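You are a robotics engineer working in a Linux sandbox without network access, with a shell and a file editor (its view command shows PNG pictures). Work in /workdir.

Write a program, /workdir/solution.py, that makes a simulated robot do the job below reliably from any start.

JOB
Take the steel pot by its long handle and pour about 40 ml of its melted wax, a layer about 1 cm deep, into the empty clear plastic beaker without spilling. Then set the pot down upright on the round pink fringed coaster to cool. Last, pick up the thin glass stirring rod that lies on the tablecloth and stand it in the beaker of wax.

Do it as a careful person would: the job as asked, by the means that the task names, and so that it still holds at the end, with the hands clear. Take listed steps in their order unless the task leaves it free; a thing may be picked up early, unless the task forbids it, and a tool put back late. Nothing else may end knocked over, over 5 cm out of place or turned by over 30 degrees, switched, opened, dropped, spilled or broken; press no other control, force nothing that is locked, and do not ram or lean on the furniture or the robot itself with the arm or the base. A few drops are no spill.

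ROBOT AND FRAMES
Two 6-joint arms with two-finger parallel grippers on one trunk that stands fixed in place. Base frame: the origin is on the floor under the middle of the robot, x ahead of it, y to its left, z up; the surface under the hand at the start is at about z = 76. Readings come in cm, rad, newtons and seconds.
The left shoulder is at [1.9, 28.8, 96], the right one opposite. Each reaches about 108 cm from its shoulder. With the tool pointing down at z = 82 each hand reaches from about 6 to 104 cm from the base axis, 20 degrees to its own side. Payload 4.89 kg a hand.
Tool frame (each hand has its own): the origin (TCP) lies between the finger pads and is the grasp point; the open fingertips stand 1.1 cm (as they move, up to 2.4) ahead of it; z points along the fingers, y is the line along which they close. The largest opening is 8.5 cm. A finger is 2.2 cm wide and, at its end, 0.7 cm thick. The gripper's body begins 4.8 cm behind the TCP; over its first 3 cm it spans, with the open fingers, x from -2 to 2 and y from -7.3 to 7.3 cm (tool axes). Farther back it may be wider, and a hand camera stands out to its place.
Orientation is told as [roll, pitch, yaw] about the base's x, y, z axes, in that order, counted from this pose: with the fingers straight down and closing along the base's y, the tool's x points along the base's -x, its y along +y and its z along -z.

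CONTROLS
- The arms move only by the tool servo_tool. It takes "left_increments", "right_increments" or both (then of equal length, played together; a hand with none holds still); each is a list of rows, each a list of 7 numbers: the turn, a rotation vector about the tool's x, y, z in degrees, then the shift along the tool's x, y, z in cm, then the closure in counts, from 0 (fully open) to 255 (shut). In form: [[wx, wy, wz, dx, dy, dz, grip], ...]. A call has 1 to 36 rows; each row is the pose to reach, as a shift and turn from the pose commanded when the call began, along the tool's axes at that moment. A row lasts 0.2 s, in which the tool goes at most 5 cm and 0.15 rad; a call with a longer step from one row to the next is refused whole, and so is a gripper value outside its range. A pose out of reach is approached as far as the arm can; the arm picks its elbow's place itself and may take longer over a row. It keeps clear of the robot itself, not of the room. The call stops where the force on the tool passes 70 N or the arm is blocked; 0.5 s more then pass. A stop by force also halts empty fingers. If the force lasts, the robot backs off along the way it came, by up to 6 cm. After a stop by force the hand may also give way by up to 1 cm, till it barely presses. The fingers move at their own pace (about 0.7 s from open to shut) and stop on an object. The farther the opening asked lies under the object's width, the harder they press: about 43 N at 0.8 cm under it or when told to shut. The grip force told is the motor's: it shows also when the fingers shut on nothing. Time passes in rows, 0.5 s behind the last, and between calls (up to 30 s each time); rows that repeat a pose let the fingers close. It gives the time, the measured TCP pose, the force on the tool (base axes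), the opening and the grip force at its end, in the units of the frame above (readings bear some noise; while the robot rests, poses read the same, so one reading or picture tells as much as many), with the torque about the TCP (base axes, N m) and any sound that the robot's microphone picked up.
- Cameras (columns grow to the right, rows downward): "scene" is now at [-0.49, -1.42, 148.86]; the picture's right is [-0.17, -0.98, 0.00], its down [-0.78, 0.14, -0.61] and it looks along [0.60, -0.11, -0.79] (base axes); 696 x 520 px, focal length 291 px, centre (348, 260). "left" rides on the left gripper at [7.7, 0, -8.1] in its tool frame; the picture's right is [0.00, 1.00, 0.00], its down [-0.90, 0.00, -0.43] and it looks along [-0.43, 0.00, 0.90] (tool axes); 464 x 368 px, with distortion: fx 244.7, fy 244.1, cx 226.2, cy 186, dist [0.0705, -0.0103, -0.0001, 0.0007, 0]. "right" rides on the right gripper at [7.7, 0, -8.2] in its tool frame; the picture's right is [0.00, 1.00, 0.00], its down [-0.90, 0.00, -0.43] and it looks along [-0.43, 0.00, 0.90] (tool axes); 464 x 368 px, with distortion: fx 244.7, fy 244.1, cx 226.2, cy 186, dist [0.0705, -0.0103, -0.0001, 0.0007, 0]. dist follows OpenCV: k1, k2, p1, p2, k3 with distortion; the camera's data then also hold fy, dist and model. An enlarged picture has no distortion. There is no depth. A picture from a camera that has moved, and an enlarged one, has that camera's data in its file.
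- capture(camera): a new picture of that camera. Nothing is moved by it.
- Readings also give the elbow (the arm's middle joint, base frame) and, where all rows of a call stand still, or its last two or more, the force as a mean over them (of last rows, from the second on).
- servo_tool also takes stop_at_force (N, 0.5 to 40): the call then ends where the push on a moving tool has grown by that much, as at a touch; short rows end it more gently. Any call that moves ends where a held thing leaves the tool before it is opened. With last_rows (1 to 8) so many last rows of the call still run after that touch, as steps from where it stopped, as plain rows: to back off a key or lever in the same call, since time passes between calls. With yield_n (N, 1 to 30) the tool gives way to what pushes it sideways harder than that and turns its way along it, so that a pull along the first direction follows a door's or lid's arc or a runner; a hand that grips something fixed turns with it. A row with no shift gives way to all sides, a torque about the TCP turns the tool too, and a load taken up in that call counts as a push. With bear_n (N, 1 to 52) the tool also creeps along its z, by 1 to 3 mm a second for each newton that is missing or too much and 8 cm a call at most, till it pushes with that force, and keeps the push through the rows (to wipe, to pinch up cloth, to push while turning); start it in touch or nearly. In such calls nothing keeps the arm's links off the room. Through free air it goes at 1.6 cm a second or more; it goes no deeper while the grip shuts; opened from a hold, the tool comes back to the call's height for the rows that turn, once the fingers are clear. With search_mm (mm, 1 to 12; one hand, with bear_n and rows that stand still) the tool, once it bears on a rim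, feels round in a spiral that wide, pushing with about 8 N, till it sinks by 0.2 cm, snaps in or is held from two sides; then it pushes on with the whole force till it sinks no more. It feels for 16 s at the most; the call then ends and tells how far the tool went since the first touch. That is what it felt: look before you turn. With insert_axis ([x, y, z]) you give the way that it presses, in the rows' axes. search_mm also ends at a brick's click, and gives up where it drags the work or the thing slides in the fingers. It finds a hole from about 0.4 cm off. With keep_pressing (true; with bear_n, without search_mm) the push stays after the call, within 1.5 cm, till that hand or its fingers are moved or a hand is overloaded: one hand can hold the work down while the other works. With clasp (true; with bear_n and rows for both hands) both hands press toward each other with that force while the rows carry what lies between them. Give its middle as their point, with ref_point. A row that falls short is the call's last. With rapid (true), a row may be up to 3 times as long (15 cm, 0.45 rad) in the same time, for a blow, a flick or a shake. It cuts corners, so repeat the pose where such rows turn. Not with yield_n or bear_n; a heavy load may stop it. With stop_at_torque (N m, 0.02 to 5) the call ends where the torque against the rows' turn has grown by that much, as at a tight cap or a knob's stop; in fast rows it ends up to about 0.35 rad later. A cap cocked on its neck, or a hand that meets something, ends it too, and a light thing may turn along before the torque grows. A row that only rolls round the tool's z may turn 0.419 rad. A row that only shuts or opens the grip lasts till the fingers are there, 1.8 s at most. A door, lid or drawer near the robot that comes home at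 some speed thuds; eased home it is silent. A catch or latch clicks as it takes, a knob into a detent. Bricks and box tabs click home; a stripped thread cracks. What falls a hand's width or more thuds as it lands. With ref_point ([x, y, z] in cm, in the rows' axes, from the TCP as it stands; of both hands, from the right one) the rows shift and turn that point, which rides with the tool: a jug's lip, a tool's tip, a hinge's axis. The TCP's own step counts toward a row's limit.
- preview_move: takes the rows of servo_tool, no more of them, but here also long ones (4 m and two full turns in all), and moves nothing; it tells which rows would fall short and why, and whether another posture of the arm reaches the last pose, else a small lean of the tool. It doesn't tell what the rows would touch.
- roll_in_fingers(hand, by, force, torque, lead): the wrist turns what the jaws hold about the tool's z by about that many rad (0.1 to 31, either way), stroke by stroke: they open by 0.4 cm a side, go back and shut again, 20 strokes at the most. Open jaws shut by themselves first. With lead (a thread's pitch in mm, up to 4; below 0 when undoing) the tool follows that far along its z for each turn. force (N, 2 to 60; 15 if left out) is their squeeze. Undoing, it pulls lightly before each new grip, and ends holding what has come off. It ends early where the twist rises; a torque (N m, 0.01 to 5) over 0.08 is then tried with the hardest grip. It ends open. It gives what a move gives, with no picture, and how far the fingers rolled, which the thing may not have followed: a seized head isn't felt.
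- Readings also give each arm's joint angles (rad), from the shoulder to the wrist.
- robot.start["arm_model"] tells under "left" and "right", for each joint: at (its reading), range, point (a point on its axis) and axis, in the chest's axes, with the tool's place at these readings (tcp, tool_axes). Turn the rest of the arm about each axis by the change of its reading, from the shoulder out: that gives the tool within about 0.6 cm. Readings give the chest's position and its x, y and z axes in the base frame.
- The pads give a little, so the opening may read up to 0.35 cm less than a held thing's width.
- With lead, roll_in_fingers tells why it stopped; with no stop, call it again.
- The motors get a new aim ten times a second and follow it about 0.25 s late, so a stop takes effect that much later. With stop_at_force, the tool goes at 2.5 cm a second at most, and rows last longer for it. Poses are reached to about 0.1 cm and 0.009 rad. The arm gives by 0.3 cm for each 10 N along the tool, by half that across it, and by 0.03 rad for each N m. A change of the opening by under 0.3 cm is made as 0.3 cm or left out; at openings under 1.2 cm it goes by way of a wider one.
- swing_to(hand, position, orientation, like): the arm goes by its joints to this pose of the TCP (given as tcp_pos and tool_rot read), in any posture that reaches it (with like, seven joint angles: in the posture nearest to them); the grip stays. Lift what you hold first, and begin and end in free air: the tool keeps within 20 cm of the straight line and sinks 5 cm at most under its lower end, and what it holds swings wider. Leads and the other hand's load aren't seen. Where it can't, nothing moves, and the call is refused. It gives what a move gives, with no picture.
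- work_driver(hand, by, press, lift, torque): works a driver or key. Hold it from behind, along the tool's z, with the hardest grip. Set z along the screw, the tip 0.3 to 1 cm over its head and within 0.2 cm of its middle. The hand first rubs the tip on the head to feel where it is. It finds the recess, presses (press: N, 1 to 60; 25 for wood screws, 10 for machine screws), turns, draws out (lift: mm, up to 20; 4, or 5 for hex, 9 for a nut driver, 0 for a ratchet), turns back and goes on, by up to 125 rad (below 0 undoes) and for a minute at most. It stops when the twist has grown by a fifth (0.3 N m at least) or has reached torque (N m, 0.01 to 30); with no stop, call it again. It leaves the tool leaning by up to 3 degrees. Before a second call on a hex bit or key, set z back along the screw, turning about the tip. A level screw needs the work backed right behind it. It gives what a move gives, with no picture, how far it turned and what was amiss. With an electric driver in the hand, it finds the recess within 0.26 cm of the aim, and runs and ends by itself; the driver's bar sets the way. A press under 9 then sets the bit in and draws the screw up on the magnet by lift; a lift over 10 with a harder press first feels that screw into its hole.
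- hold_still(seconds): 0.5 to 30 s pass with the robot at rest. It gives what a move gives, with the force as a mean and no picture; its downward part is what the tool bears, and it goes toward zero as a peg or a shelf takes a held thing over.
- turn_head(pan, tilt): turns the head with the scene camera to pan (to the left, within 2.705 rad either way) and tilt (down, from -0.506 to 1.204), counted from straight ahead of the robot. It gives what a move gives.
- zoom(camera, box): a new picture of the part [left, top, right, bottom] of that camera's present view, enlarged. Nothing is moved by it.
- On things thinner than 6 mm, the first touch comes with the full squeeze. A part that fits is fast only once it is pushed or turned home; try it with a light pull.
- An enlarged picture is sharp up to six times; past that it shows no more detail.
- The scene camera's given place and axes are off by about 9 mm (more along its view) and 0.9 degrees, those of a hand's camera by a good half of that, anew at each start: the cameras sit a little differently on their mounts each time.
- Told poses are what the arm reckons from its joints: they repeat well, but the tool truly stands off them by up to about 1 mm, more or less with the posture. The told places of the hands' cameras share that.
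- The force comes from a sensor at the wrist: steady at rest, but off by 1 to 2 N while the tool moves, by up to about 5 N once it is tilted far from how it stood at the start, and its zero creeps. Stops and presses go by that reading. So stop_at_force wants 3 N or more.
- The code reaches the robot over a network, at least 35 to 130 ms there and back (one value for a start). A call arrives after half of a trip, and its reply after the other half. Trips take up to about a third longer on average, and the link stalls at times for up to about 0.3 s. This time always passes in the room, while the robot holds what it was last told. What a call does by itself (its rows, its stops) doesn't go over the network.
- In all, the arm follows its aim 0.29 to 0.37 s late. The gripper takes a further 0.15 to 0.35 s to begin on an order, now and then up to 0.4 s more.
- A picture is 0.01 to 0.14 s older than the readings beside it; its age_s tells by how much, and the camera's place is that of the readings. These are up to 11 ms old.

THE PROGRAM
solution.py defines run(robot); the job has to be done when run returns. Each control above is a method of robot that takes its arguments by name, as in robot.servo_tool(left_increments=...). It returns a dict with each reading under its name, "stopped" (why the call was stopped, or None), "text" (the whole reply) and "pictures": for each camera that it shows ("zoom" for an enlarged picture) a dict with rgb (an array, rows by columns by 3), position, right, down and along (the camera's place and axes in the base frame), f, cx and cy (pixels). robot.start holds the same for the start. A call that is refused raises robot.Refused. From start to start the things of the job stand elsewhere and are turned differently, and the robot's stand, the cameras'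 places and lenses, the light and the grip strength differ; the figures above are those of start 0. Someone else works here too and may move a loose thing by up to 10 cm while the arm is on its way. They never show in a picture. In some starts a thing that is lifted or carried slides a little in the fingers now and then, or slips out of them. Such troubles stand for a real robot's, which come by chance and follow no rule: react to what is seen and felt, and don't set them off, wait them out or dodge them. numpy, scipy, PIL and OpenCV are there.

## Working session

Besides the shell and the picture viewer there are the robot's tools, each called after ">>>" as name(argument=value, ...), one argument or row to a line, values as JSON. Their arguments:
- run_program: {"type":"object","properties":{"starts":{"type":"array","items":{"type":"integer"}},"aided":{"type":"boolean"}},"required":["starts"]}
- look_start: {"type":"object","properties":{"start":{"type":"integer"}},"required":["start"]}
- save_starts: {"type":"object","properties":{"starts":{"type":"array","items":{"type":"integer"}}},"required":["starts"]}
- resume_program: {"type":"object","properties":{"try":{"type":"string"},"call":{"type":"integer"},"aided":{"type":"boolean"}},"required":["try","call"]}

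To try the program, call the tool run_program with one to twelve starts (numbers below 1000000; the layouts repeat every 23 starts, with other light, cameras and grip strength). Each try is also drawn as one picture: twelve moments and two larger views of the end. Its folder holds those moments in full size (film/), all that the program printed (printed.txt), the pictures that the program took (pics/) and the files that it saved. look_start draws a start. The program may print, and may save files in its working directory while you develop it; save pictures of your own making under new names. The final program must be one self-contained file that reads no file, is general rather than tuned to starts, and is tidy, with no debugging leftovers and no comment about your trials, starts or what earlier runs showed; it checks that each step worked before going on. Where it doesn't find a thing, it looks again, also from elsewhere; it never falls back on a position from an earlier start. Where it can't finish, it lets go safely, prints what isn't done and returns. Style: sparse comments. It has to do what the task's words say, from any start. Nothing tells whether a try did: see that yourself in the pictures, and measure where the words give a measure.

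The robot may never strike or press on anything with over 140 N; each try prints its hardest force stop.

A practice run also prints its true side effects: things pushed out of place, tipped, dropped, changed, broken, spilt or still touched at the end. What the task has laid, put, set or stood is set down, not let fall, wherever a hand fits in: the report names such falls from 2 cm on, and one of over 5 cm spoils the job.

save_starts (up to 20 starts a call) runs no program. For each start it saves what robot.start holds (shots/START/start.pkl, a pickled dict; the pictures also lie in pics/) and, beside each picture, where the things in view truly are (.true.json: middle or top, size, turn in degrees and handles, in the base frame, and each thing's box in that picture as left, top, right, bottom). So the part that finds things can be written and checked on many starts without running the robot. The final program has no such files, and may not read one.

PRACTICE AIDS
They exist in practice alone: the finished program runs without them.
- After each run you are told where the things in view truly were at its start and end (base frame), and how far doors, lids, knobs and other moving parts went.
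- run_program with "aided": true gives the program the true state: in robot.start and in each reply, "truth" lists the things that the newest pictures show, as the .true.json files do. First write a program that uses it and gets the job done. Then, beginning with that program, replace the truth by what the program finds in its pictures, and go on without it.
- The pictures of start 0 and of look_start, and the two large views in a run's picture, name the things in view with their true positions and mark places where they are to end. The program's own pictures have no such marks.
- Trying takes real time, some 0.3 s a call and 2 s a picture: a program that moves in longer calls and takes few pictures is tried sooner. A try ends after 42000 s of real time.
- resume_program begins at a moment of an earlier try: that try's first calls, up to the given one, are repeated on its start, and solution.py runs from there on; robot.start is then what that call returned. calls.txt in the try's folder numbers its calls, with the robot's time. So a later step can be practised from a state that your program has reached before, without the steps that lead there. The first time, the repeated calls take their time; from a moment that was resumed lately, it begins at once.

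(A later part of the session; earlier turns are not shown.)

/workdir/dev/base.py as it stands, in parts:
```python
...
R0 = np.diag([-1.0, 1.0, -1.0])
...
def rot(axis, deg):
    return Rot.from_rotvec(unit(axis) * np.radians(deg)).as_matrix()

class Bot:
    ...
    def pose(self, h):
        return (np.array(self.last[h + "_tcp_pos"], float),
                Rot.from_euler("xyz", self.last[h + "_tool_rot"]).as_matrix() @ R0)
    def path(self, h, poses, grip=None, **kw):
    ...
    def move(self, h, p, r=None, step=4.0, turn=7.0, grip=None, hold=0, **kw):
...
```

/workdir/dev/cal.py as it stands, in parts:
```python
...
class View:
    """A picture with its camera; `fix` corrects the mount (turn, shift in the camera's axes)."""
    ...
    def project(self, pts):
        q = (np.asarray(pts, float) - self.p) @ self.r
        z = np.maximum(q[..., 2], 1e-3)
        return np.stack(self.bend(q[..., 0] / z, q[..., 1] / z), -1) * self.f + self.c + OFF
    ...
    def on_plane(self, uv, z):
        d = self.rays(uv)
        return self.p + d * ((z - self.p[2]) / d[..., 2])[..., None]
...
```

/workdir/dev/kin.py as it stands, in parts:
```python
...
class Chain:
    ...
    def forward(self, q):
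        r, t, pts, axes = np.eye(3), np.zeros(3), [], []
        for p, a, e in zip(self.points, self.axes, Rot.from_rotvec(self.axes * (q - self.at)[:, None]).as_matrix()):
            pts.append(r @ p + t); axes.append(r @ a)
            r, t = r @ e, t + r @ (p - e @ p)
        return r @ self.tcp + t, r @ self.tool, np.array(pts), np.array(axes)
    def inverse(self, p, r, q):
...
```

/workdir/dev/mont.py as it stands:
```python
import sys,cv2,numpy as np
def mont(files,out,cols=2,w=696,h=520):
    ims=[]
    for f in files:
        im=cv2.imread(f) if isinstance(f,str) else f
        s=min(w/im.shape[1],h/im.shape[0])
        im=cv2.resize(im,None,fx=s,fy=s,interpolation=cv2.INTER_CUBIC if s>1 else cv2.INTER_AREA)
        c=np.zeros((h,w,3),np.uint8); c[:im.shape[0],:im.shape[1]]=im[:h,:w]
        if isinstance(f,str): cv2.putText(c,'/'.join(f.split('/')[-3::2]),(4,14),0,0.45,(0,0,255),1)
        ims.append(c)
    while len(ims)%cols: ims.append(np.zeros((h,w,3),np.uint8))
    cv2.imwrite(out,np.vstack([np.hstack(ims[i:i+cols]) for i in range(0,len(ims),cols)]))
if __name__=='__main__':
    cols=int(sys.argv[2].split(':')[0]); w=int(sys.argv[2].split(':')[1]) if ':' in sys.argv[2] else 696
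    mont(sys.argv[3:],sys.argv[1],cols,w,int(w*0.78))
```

View /workdir/view/a.png

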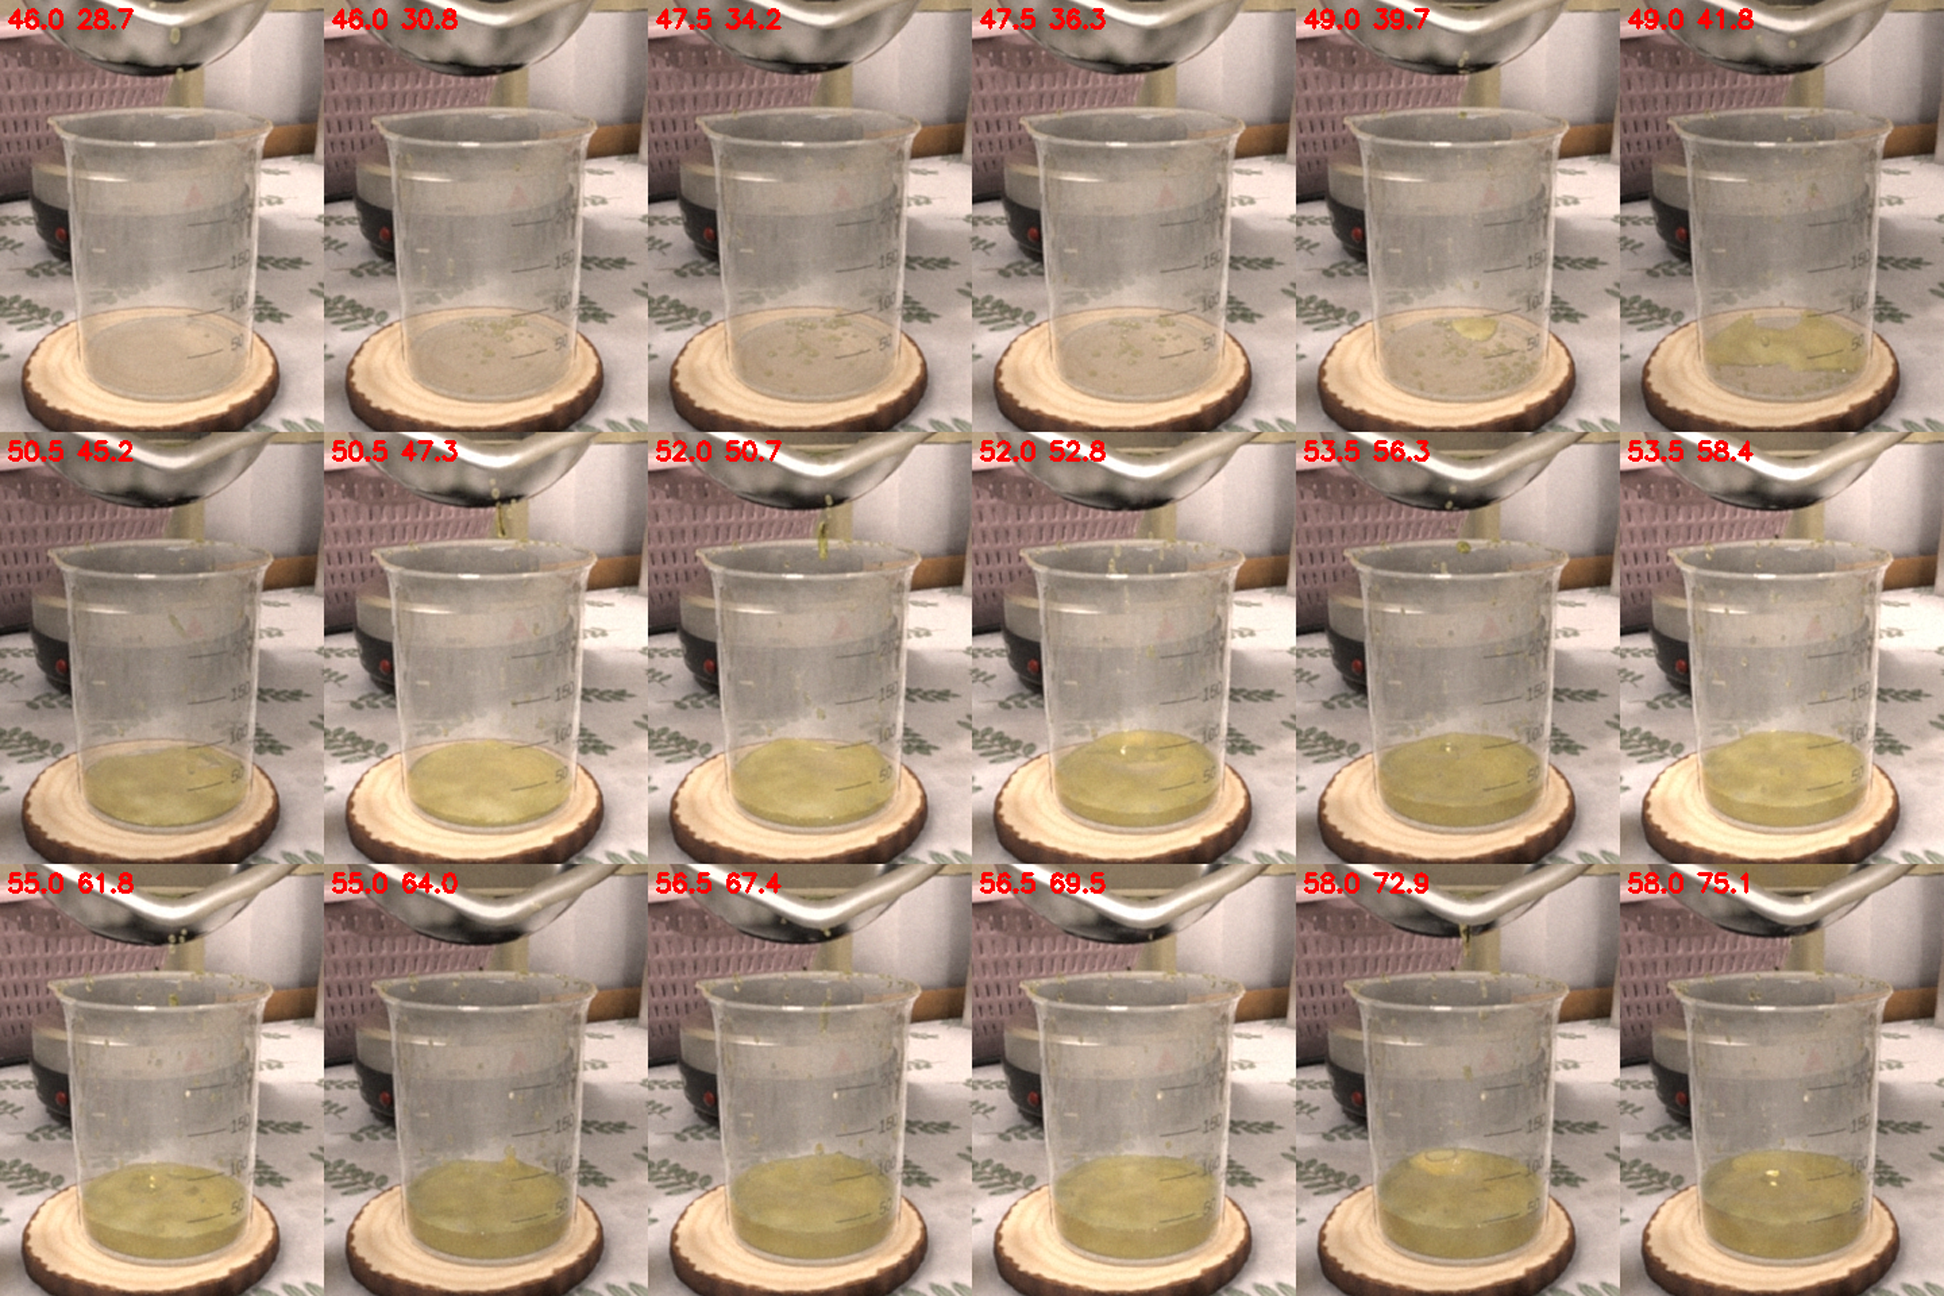

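View /workdir/view/b.png

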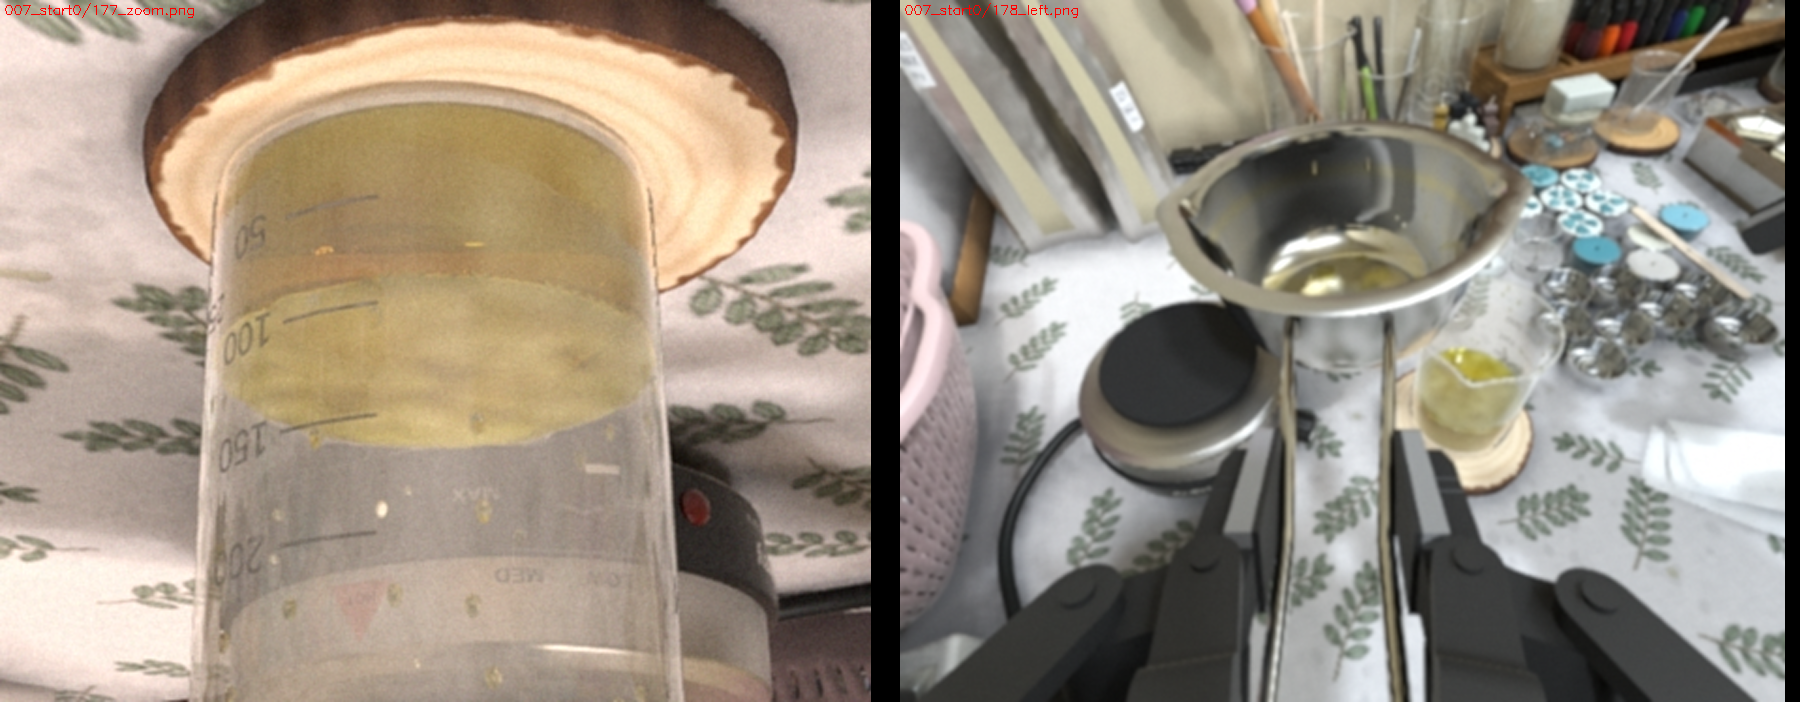

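```bash
cd /workdir; ls -l --time-style=full-iso runs/007_start0/solution.py runs/007_start0/film.png runs/007_start0/pics/000_left.png; python3 -c "
import sys,pickle,json; sys.path.insert(0,'dev')
from base import *
from kin import *
from cal import View
np.set_printoptions(precision=1,suppress=True,linewidth=170)
d=pickle.load(open('shots/0/start.pkl','rb'))
v=View(d['pictures']['scene'])
print('wall',v.on_plane(np.array([[203,405],[215,300]]),0))
print('table',v.on_plane(np.array([[291,333],[290,252],[190,262],[540,292]]),76))
print('stand',v.on_plane(np.array([[100,428],[450,370]]),79.7))
K=Chain(d,'left')
FL=np.diag([-1.,-1,1])
def hold(O,yaw,roll=0):
    Rp=rot([0,0,1],yaw)@rot([1,0,0],roll)
    return O+Rp@[-13.2,0,5.9], Rp@rot([0,1,0],-63)@R0@FL
seed=np.array([0.2,0.3,0,2.0,0.2,-1.57,0])
for O in [(42.8,15.2),(37.7,1.8),(48,-11.3),(50,-6.5),(53.2,7.2),(64,13.3)]:
  for yaw in (-60,-45,-30,-15,0,15,30,45):
    q=K.inverse(*hold(np.array([*O,76.4]),yaw),seed)
    print(O,yaw,None if q is None else (np.round(q,2).tolist(), K.forward(q)[2][3:6].ravel()))
"
cat dev/base.py dev/kin.py > solution.py; cat >> solution.py <<'EOF'

FL=np.diag([-1.,-1,1])
def run(robot):
    b = Bot(robot)
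    K=Chain(robot.start,'left')
    def swing(q):
        p,r,_,_=K.forward(q)
        b.last=robot.swing_to(hand='left',position=list(p),orientation=list(Rot.from_matrix(r@R0).as_euler('xyz')),like=list(q))
    b.move('right',[55,-45,110])
    Rg=rot([0,1,0],-63)@R0@FL; g=np.array([-13.2,0,5.95])
    swing(K.inverse(np.array([62,15,104.]),rot([0,0,1],-15)@Rg,[0.2,0,0,1.6,-0.5,-1.57,0]))
    p0,r0=b.pose('left')
    first=True
    for O in [(42.8,15.2),(37.7,1.8),(48,-11.3),(53.2,7.2)]:
      for yaw in (-60,-45,-30,-15,0,15,30,45):
        Rp=rot([0,0,1],yaw); rows=[]
        for z in (90,76.4):
            p=np.array([*O,z])+Rp@g; r=Rp@Rg
            rows.append([float(x) for x in [*np.degrees(Rot.from_matrix(r0.T @ r).as_rotvec()), *(r0.T @ (p - p0)), 0]])
        a=robot.preview_move(left_increments=rows)
        if first: print(a); first=False
        print(O,yaw,a['text'][:150].replace('\n',' | '))
EOF
```

```text
-rw-r--r-- 1 agent agent 1414227 1970-01-01 00:00:00.000000000 +0000 runs/007_start0/film.png
-rw-r--r-- 1 agent agent  224018 1970-01-01 00:00:00.000000000 +0000 runs/007_start0/pics/000_left.png
-rw-r--r-- 1 agent agent    6126 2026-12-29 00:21:04.179280842 +0000 runs/007_start0/solution.py
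wall [[39.6 59.8  0. ]
 [96.1 59.9  0. ]]
table [[ 33.1   7.8  76. ]
 [ 60.8   6.6  76. ]
 [ 62.1  37.6  76. ]
 [ 33.2 -64.1  76. ]]
stand [[ 17.3  47.5  79.7]
 [ 15.9 -28.4  79.7]]
(42.8, 15.2) -60 ([-0.92, 0.8, 0.0, 2.55, -0.44, -0.61, -2.31], array([ 25.1,  65.8, 125.6,  20.1,  59.3,  87.2,  30.3,  51.6,  87.2]))
(42.8, 15.2) -45 None
(42.8, 15.2) -30 None
(42.8, 15.2) -15 ([0.56, 0.05, 0.0, 2.71, 0.7, -1.83, 0.14], array([  7.4,  40.3, 138.4,  19.9,  32.5, 102.1,  13.2,  21.7, 102.1]))
(42.8, 15.2) 0 ([0.97, 0.32, 0.0, 2.38, 0.4, -2.4, 0.59], array([ 13.1,  30.4, 136.3,  22.3,  16.8, 100.7,  11.8,   9.6, 100.7]))
(42.8, 15.2) 15 ([1.1, 0.59, 0.0, 2.05, -0.12, -2.63, 1.13], array([ 16.1,  20.7, 131.3,  24.7,   3.7,  97.1,  13.4,  -2.1,  97.1]))
(42.8, 15.2) 30 ([1.12, 0.82, 0.0, 1.74, -0.71, -2.67, 1.72], array([ 19.1,  13.6, 124.8,  28.5,  -5.5,  91.9,  17.1, -11.1,  91.9]))
(42.8, 15.2) 45 None
(37.7, 1.8) -60 ([-0.26, 0.31, 0.0, 2.65, 0.29, -0.54, -1.03], array([ 18.9,  44.7, 136.4,  25.7,  46.5,  97.8,  28.9,  34.2,  97.8]))
(37.7, 1.8) -45 ([0.25, 0.04, 0.0, 2.73, 0.67, -1.1, -0.26], array([  7.5,  40.9, 138.4,  21.2,  37.4, 101.9,  18.1,  25.1, 101.9]))
(37.7, 1.8) -30 ([0.88, 0.17, 0.0, 2.55, 0.65, -1.88, 0.17], array([ 10.2,  35.9, 137.9,  20.4,  23.7, 102.1,  10.7,  15.5, 102.1]))
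(37.7, 1.8) -15 ([1.19, 0.39, 0.0, 2.26, 0.37, -2.36, 0.54], array([ 11.3,  26.9, 135.4,  18.3,   9.5, 100.9,   6.5,   4.8, 100.9]))
(37.7, 1.8) 0 ([1.31, 0.63, 0.0, 1.92, -0.12, -2.61, 1.04], array([ 11.8,  17.6, 130.3,  17.5,  -3.5,  97.8,   5.3,  -6.8,  97.8]))
(37.7, 1.8) 15 ([1.33, 0.88, 0.0, 1.58, -0.73, -2.67, 1.63], array([ 13. ,  10.1, 123.2,  18.8, -13.9,  92.8,   6.5, -16.9,  92.8]))
(37.7, 1.8) 30 None
(37.7, 1.8) 45 None
(48, -11.3) -60 ([0.35, 0.4, 0.0, 2.2, 0.44, -0.96, -0.36], array([ 21.2,  35.7, 135.2,  40.2,  28.9, 101.6,  35.8,  16.9, 101.6]))
(48, -11.3) -45 ([0.61, 0.36, 0.0, 2.24, 0.55, -1.42, -0.08], array([ 17.9,  32.7, 135.7,  34.5,  21. , 102.2,  27.2,  10.6, 102.2]))
(48, -11.3) -30 ([0.89, 0.44, 0.0, 2.1, 0.47, -1.89, 0.17], array([ 16.9,  27.5, 134.4,  30.8,  10.4, 102.1,  20.9,   2.4, 102.1]))
(48, -11.3) -15 ([1.08, 0.59, 0.0, 1.85, 0.23, -2.28, 0.45], array([ 16.6,  20.7, 131.2,  28.5,  -1.6, 101.3,  17.2,  -7.6, 101.3]))
(48, -11.3) 0 ([1.18, 0.81, 0.0, 1.49, -0.21, -2.54, 0.84], array([ 17. ,  13.2, 125.3,  28. , -13.9,  99.2,  16.3, -18.7,  99.2]))
(48, -11.3) 15 ([1.22, 1.1, 0.0, 1.02, -0.85, -2.66, 1.38], array([ 18.3,   6.2, 115.4,  29.7, -25.2,  95. ,  17.8, -29.5,  95. ]))
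(48, -11.3) 30 None
(48, -11.3) 45 None
(50, -6.5) -60 ([0.18, 0.39, 0.0, 2.23, 0.39, -0.82, -0.49], array([ 21.9,  38.4, 135.2,  41. ,  35. , 101.1,  38.7,  22.5, 101.1]))
(50, -6.5) -45 ([0.44, 0.32, 0.0, 2.31, 0.57, -1.26, -0.16], array([ 17.9,  35.7, 136.3,  35.1,  27.5, 102.1,  29.7,  16. , 102.1]))
(50, -6.5) -30 ([0.75, 0.37, 0.0, 2.22, 0.54, -1.77, 0.1], array([ 16.9,  31. , 135.6,  31.9,  17.1, 102.1,  23.3,   7.8, 102.2]))
(50, -6.5) -15 ([0.98, 0.51, 0.0, 1.99, 0.34, -2.2, 0.38], array([ 17.1,  24.3, 133. ,  30.1,   5. , 101.6,  19.6,  -2.1, 101.6]))
(50, -6.5) 0 ([1.11, 0.71, 0.0, 1.66, -0.05, -2.49, 0.74], array([ 17.8,  16.8, 128.1,  30. ,  -7.6,  99.9,  18.6, -13.2,  99.9]))
(50, -6.5) 15 ([1.16, 0.98, 0.0, 1.24, -0.64, -2.65, 1.25], array([ 19.4,   9.4, 119.8,  31.9, -19.2,  96.1,  20.3, -24.3,  96.1]))
(50, -6.5) 30 None
(50, -6.5) 45 None
(53.2, 7.2) -60 ([-0.3, 0.51, 0.0, 2.23, -0.01, -0.52, -1.12], array([ 25.9,  47.5, 133.2,  40.8,  52.2,  97.2,  44.6,  40.1,  97.2]))
(53.2, 7.2) -45 ([-0.15, 0.28, 0.0, 2.45, 0.45, -0.77, -0.55], array([ 17.7,  43. , 136.8,  33.2,  45.3, 100.9,  35. ,  32.7, 100.9]))
(53.2, 7.2) -30 ([0.21, 0.2, 0.0, 2.5, 0.64, -1.29, -0.14], array([ 14.2,  39.5, 137.6,  30.4,  36. , 102.1,  27.7,  23.6, 102.1]))
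(53.2, 7.2) -15 ([0.61, 0.29, 0.0, 2.36, 0.59, -1.88, 0.16], array([ 15.7,  34.4, 136.7,  30.8,  23.9, 102.1,  23.5,  13.5, 102.1]))
(53.2, 7.2) 0 ([0.86, 0.47, 0.0, 2.1, 0.33, -2.31, 0.48], array([ 18. ,  27.1, 134. ,  32.1,  10.9, 101.2,  22.5,   2.6, 101.2]))
(53.2, 7.2) 15 ([0.97, 0.69, 0.0, 1.75, -0.12, -2.57, 0.92], array([ 20.7,  19.2, 128.8,  34.9,  -1.6,  98.7,  24.4,  -8.7,  98.7]))
(53.2, 7.2) 30 ([1.01, 0.95, 0.0, 1.37, -0.74, -2.67, 1.48], array([ 23.9,  12.4, 120.8,  39.2, -11.8,  94.1,  28.4, -18.6,  94.1]))
(53.2, 7.2) 45 None
(64, 13.3) -60 ([-0.37, 0.68, 0.0, 1.89, -0.28, -0.49, -1.24], array([ 31.1,  51. , 129.1,  50.9,  58.7,  96.1,  55.6,  46.9,  96.1]))
(64, 13.3) -45 ([-0.29, 0.46, 0.0, 2.17, 0.23, -0.67, -0.7], array([ 24.2,  46.6, 134.1,  42.8,  52.1, 100.1,  46.4,  40. , 100.1]))
(64, 13.3) -30 ([-0.08, 0.32, 0.0, 2.32, 0.52, -1.04, -0.3], array([ 19.6,  42.3, 136.3,  38.2,  43.8, 101.8,  39.1,  31.1, 101.8]))
(64, 13.3) -15 ([0.24, 0.32, 0.0, 2.3, 0.58, -1.55, -0.01], array([ 19. ,  38.1, 136.3,  37.8,  33.6, 102.2,  34.8,  21.2, 102.2]))
(64, 13.3) 0 ([0.52, 0.43, 0.0, 2.12, 0.45, -2.03, 0.25], array([ 21.1,  32.6, 134.6,  39.9,  21.8, 101.9,  33.6,  10.8, 101.9]))
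(64, 13.3) 15 ([0.69, 0.61, 0.0, 1.84, 0.15, -2.39, 0.57], array([ 24.3,  25.9, 130.8,  43.6,   9.9, 100.8,  35.5,   0.1, 100.8]))
(64, 13.3) 30 ([0.77, 0.85, 0.0, 1.46, -0.35, -2.6, 1.02], array([ 28.3,  19.2, 124.1,  49.1,  -1.2,  98. ,  40.2, -10.3,  98. ]))
(64, 13.3) 45 ([0.8, 1.13, 0.0, 1.01, -1.02, -2.67, 1.59], array([ 32.4,  14.1, 114.2,  55.5,  -9.5,  93.1,  46.4, -18.4,  93.1]))
```

>>> run_program(
  starts=[3],
)

```text
start 3: the program ran to its end; ended at 8 s after 34 calls; force stops 0; side effects: none; picture: runs/008_start3/film.png
truly, at the start (base frame, cm): melting pot middle [78.2, 22.4, 86.4], turned -109.0 degrees; plastic beaker middle [76.8, 4.5, 81.6], turned -132.0 degrees; fringed coaster middle [42.8, 15.2, 76.2], turned -174.0 degrees; glass stirring rod middle [43.0, -13.0, 76.2], turned -90.0 degrees; wax beaker top [76.8, 4.5, 77.5], turned -132.0 degrees; empty tealight tin middle [77.5, 40.6, 86.8], turned -93.0 degrees; empty tealight tin middle [80.1, 39.5, 87.2], turned -80.0 degrees; empty tealight tin middle [76.3, 40.2, 84.7], turned -74.0 degrees; power strip switch middle [61.9, 36.3, 79.0], turned to 12.0 degrees (shut -12.0, open 12.0); hot plate plug middle [70.0, 36.3, 79.0], turned -90.0 degrees; empty tealight tin middle [75.3, 42.2, 84.0], turned -91.0 degrees; empty tealight tin middle [75.0, 44.6, 85.5], turned -90.0 degrees; empty tealight tin middle [74.9, 47.8, 87.0], turned -107.0 degrees; empty tealight tin middle [82.9, 41.5, 87.8], turned -76.0 degrees; power strip middle [66.3, 36.3, 77.4], turned -90.0 degrees; empty tealight tin middle [78.6, 45.2, 86.0], turned 172.0 degrees
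truly, at the end (base frame, cm): melting pot middle [78.2, 22.4, 86.4], turned -109.0 degrees; plastic beaker middle [76.8, 4.5, 81.6], turned -132.0 degrees; fringed coaster middle [42.8, 15.2, 76.2], turned -174.0 degrees; glass stirring rod middle [43.0, -13.0, 76.2], turned -90.0 degrees; wax beaker top [76.8, 4.5, 77.5], turned -132.0 degrees; heat dial middle [78.6, 15.0, 78.2], turned to 0.0 degrees (shut 0.0, open 180.0); wood slice coaster middle [76.4, 4.9, 76.5], turned -50.0 degrees; hot plate middle [83.0, 21.0, 79.6], turned -90.0 degrees; power strip switch middle [61.9, 36.3, 79.0], turned to 12.0 degrees (shut -12.0, open 12.0); hot plate cord middle [63.8, 30.7, 74.9]; hot plate plug middle [70.0, 36.3, 79.0], turned -90.0 degrees; power strip middle [66.3, 36.3, 77.4], turned -90.0 degrees; empty tealight tin middle [76.3, 40.2, 84.7], turned -74.0 degrees; empty tealight tin middle [80.1, 39.5, 87.2], turned -80.0 degrees; empty tealight tin middle [77.5, 40.6, 86.8], turned -93.0 degrees; empty tealight tin middle [75.3, 42.2, 84.0], turned -91.0 degrees
truly, parts that move: power strip switch turns from -12 (shut) to 12 (open) degrees: 12 at the start, 12 to 12 on the way, 12 at the end; heat dial turns from 0 (shut) to 180 (open) degrees: 0 at the start, 0 to 0 on the way, 0 at the end
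hand would fall short: row 2 (row 2: the arm would meet the robot's body; short by 5.1 cm and 0.0 rad; another posture of the arm reaches the las
(42.8, 15.2) 45 left hand would fall short: row 1, 2 (row 1: the arm would meet the robot's body; short by 4.9 cm and 0.175 rad; another posture of the arm reaches th
(37.7, 1.8) -60 left hand would fall short: row 2 (row 2: the arm would meet the robot's body; short by 8.9 cm and 0.0 rad; no clear posture reaches the last pose fro
(37.7, 1.8) -45 left hand would fall short: row 2 (row 2: the arm would meet the robot's body; short by 10.8 cm and 0.0 rad; no clear posture reaches the last pose fr
(37.7, 1.8) -30 every row is in reach
(37.7, 1.8) -15 every row is in reach
(37.7, 1.8) 0 every row is in reach
(37.7, 1.8) 15 left hand would fall short: row 1, 2 (row 1: the arm would meet the other arm; short by 2.0 cm and 0.017 rad; no clear posture reaches the last pose f
(37.7, 1.8) 30 left hand would fall short: row 1, 2 (row 1: the arm would meet the other arm; short by 7.2 cm and 0.14 rad; another posture of the arm reaches the la
(37.7, 1.8) 45 left hand would fall short: row 1, 2 (row 1: joint 4 at its end (1 is at the shoulder); short by 10.8 cm and 0.279 rad; no clear posture reaches the l
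(48, -11.3) -60 every row is in reach
(48, -11.3) -45 every row is in reach
(48, -11.3) -30 every row is in reach
(48, -11.3) -15 every row is in reach
(48, -11.3) 0 left hand would fall short: row 2 (row 2: the arm would meet the other arm; short by 6.8 cm and 0.0 rad; another posture of the arm reaches the last p
(48, -11.3) 15 left hand would fall short: row 1, 2 (row 1: the arm would meet the other arm; short by 2.3 cm and 0.035 rad; no clear posture reaches the last pose f
(48, -11.3) 30 left hand would fall short: row 1, 2 (row 1: joint 4 at its end (1 is at the shoulder); short by 7.3 cm and 0.14 rad; no clear posture reaches the las
(48, -11.3) 45 left hand would fall short: row 1, 2 (row 1: joint 4 at its end (1 is at the shoulder); short by 13.7 cm and 0.332 rad; no clear posture reaches the l
(53.2, 7.2) -60 every row is in reach
(53.2, 7.2) -45 every row is in reach
(53.2, 7.2) -30 every row is in reach
(53.2, 7.2) -15 every row is in reach
(53.2, 7.2) 0 every row is in reach
(53.2, 7.2) 15 every row is in reach
(53.2, 7.2) 30 every row is in reach
(53.2, 7.2) 45 left hand would fall short: row 1, 2 (row 1: joint 4 at its end (1 is at the shoulder); short by 3.7 cm and 0.157 rad; another posture of the arm reac
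```

```bash
cd /workdir; cat $(ls -d runs/* | tail -1)/printed.txt
```

```text
{'stopped': None, 'text': "left hand would fall short: row 2 (row 2: the arm would meet the robot's body; short by 11.8 cm and 0.0 rad; another posture of the arm reaches the last pose)", 'left hand would fall short': "row 2 (row 2: the arm would meet the robot's body; short by 11.8 cm and 0.0 rad; another posture of the arm reaches the last pose)", 'pictures': {}}
(42.8, 15.2) -60 left hand would fall short: row 2 (row 2: the arm would meet the robot's body; short by 11.8 cm and 0.0 rad; another posture of the arm reaches the la
(42.8, 15.2) -45 left hand would fall short: row 1, 2 (row 1: the arm would meet the robot's body; short by 4.2 cm and 0.07 rad; no clear posture reaches the last pose
(42.8, 15.2) -30 left hand would fall short: row 1, 2 (row 1: the arm would meet the robot's body; short by 3.6 cm and 0.035 rad; no clear posture reaches the last pos
(42.8, 15.2) -15 left hand would fall short: row 2 (row 2: the arm would meet the robot's body; short by 8.9 cm and 0.0 rad; no clear posture reaches the last pose fro
(42.8, 15.2) 0 every row is in reach
(42.8, 15.2) 15 every row is in reach
(42.8, 15.2) 30 left hand would fall short: row 2 (row 2: the arm would meet the robot's body; short by 5.1 cm and 0.0 rad; another posture of the arm reaches the las
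(42.8, 15.2) 45 left hand would fall short: row 1, 2 (row 1: the arm would meet the robot's body; short by 4.9 cm and 0.175 rad; another posture of the arm reaches th
(37.7, 1.8) -60 left hand would fall short: row 2 (row 2: the arm would meet the robot's body; short by 8.9 cm and 0.0 rad; no clear posture reaches the last pose fro
(37.7, 1.8) -45 left hand would fall short: row 2 (row 2: the arm would meet the robot's body; short by 10.8 cm and 0.0 rad; no clear posture reaches the last pose fr
(37.7, 1.8) -30 every row is in reach
(37.7, 1.8) -15 every row is in reach
(37.7, 1.8) 0 every row is in reach
(37.7, 1.8) 15 left hand would fall short: row 1, 2 (row 1: the arm would meet the other arm; short by 2.0 cm and 0.017 rad; no clear posture reaches the last pose f
(37.7, 1.8) 30 left hand would fall short: row 1, 2 (row 1: the arm would meet the other arm; short by 7.2 cm and 0.14 rad; another posture of the arm reaches the la
(37.7, 1.8) 45 left hand would fall short: row 1, 2 (row 1: joint 4 at its end (1 is at the shoulder); short by 10.8 cm and 0.279 rad; no clear posture reaches the l
(48, -11.3) -60 every row is in reach
(48, -11.3) -45 every row is in reach
(48, -11.3) -30 every row is in reach
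(48, -11.3) -15 every row is in reach
(48, -11.3) 0 left hand would fall short: row 2 (row 2: the arm would meet the other arm; short by 6.8 cm and 0.0 rad; another posture of the arm reaches the last p
(48, -11.3) 15 left hand would fall short: row 1, 2 (row 1: the arm would meet the other arm; short by 2.3 cm and 0.035 rad; no clear posture reaches the last pose f
(48, -11.3) 30 left hand would fall short: row 1, 2 (row 1: joint 4 at its end (1 is at the shoulder); short by 7.3 cm and 0.14 rad; no clear posture reaches the las
(48, -11.3) 45 left hand would fall short: row 1, 2 (row 1: joint 4 at its end (1 is at the shoulder); short by 13.7 cm and 0.332 rad; no clear posture reaches the l
(53.2, 7.2) -60 every row is in reach
(53.2, 7.2) -45 every row is in reach
(53.2, 7.2) -30 every row is in reach
(53.2, 7.2) -15 every row is in reach
(53.2, 7.2) 0 every row is in reach
(53.2, 7.2) 15 every row is in reach
(53.2, 7.2) 30 every row is in reach
(53.2, 7.2) 45 left hand would fall short: row 1, 2 (row 1: joint 4 at its end (1 is at the shoulder); short by 3.7 cm and 0.157 rad; another posture of the arm reac
```

```bash
cd /workdir; cat > dev/fitpot.py <<'EOF'
import sys,pickle,time; sys.path.insert(0,'dev')
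from cal import *
from base import rot
from scipy.optimize import minimize
from scipy.ndimage import map_coordinates
S=pickle.load(open('runs/004_start0/shots.pkl','rb'))
x=np.load('view/fix0.npy')
V=[View(s,x[:6]) for s in S[4:]]
def tens(v,s):
    g=np.log(v.rgb.astype(np.float32)+20); g=cv2.GaussianBlur(g,(0,0),s)
    gx=cv2.Sobel(g,-1,1,0)/8*s; gy=cv2.Sobel(g,-1,0,1)/8*s
    a,b,e=[(q).mean(2) for q in (gx*gx-gy*gy,2*gx*gy,gx*gx+gy*gy)]
    n=np.sqrt(e+1e-9)*(np.sqrt(e)+0.06)
    return a/n,b/n
def score(v,T,P,Tn,Rd):
    side=np.cross(P-v.p,Tn); side/=np.linalg.norm(side,axis=-1,keepdims=True)
    P=P+side*Rd[:,None]; uv=v.project(P); t=v.project(P+0.1*Tn)-uv; t/=np.linalg.norm(t,axis=-1,keepdims=True)
    a,b=[map_coordinates(q,uv.T[::-1],order=1) for q in T]
    return -(a*(t[:,0]**2-t[:,1]**2)+b*2*t[:,0]*t[:,1]),uv
def curve(P): 
    T=np.gradient(P,axis=0); return P,T/np.linalg.norm(T,axis=1,keepdims=True)
def ring(r,z,a,w):
    ph=np.radians(np.arange(0,360,3.)); d=np.degrees(np.arccos(np.abs(np.sin(ph))))
    rr=r+a*np.exp(-(d/w)**1.5)
    P,T=curve(np.c_[rr*np.cos(ph),rr*np.sin(ph),z+0*ph]); return P,T,np.zeros(len(P))
def wires(y0,z0,y1,z1,y2,z2,r):
    xs=np.arange(-7.3,-17.9,-0.4); out=[]
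    for s in (1,-1):
        P,T=curve(np.c_[xs,s*np.interp(-xs,[7,14,18],[y0,y1,y2]),np.interp(-xs,[7,14,18],[z0,z1,z2])])
        out+=[(P,T,np.full(len(P),r)),(P,T,np.full(len(P),-r))]
    return [np.concatenate(q) for q in zip(*out)]
def loop(x0,y,z,ln):
    ph=np.linspace(-1.3,1.3,12); P,T=curve(np.c_[x0-ln*np.cos(ph),y*np.sin(ph),z+0*ph])
    return np.r_[P,P],np.r_[T,T],np.r_[np.full(12,.16),np.full(12,-.16)]
pose=np.array([83.0,10.85,83.13,-19])
def tot(m,TT,pose):
    R=rot([0,0,1],pose[3]); return np.mean([score(v,T,m[0]@R.T+pose[:3],m[1]@R.T,m[2])[0].mean() for v,T in zip(V,TT)])
pars={'out':(ring,[7.0,6.2,0.6,14]),'in':(ring,[6.1,6.4,0.6,14]),'wire':(wires,[1.6,5.2,1.1,6.1,1.2,6.15,0.16]),'loop':(loop,[-18,1.2,6.15,1.1])}
for s in (2,1,1):
    TT=[tens(v,s) for v in V]
    for k,(f,p) in pars.items():
        if s>1 and k in('wire','loop'): continue
        p=np.array(p,float); sc=np.where(p>10,2,0.08)
        r=minimize(lambda q:-tot(f(*q),TT,pose),p,method='Nelder-Mead',options=dict(initial_simplex=p+np.r_[[0*p],np.diag(sc)],xatol=.005,fatol=1e-4))
        pars[k]=(f,r.x); print(k,r.x.round(2),round(r.fun,3))
    m=[np.concatenate(q) for q in zip(*[f(*p) for f,p in pars.values()])]
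    r=minimize(lambda q:-tot(m,TT,[q[0],q[1],pose[2],q[2]]),pose[[0,1,3]],method='Nelder-Mead',options=dict(initial_simplex=pose[[0,1,3]]+np.r_[[[0,0,0]],np.diag([.1,.1,.5])],xatol=.005,fatol=1e-4))
    pose[[0,1,3]]=r.x; print(pose,r.fun)
from mont import mont
ims=[]
for v,T in zip(V,TT):
    R=rot([0,0,1],pose[3]); sc,uv=score(v,T,m[0]@R.T+pose[:3],m[1]@R.T,m[2])
    im=cv2.resize(v.rgb[:,:,::-1],None,fx=2,fy=2,interpolation=cv2.INTER_CUBIC)
    for q in uv: cv2.circle(im,tuple(np.round(q*2+.5).astype(int)),1,(0,0,255),-1)
    ims.append(im[::-1,::-1].copy())
mont([ims[i] for i in (1,7,9,13)],'view/a.png',2,800,640)
EOF
time python3 dev/fitpot.py
```

```text
out [ 6.99  6.06  0.78 11.68] -0.359
in [ 6.1   6.07  0.59 11.68] -0.545
[ 82.97713979  10.85833517  83.13       -18.99655593] -0.4246514302018281
out [ 7.02  6.1   0.76 11.24] -0.341
in [ 6.07  6.15  0.67 11.43] -0.486
wire [1.71 5.36 1.11 5.86 1.24 6.1  0.18] -0.431
loop [-17.9    1.12   6.07   1.12] -0.309
[ 82.96357485  10.85432975  83.13       -18.99964893] -0.4123797341915137
out [ 7.02  6.11  0.76 11.31] -0.341
in [ 6.07  6.16  0.66 11.54] -0.488
wire [1.7  5.4  1.1  5.89 1.25 6.1  0.19] -0.433
loop [-17.88   1.13   6.07   1.12] -0.311
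[ 82.95589167  10.85190177  83.13       -19.00292477] -0.4133352823362703
real	0m5.063s
user	0m4.660s
sys	0m0.351s
```

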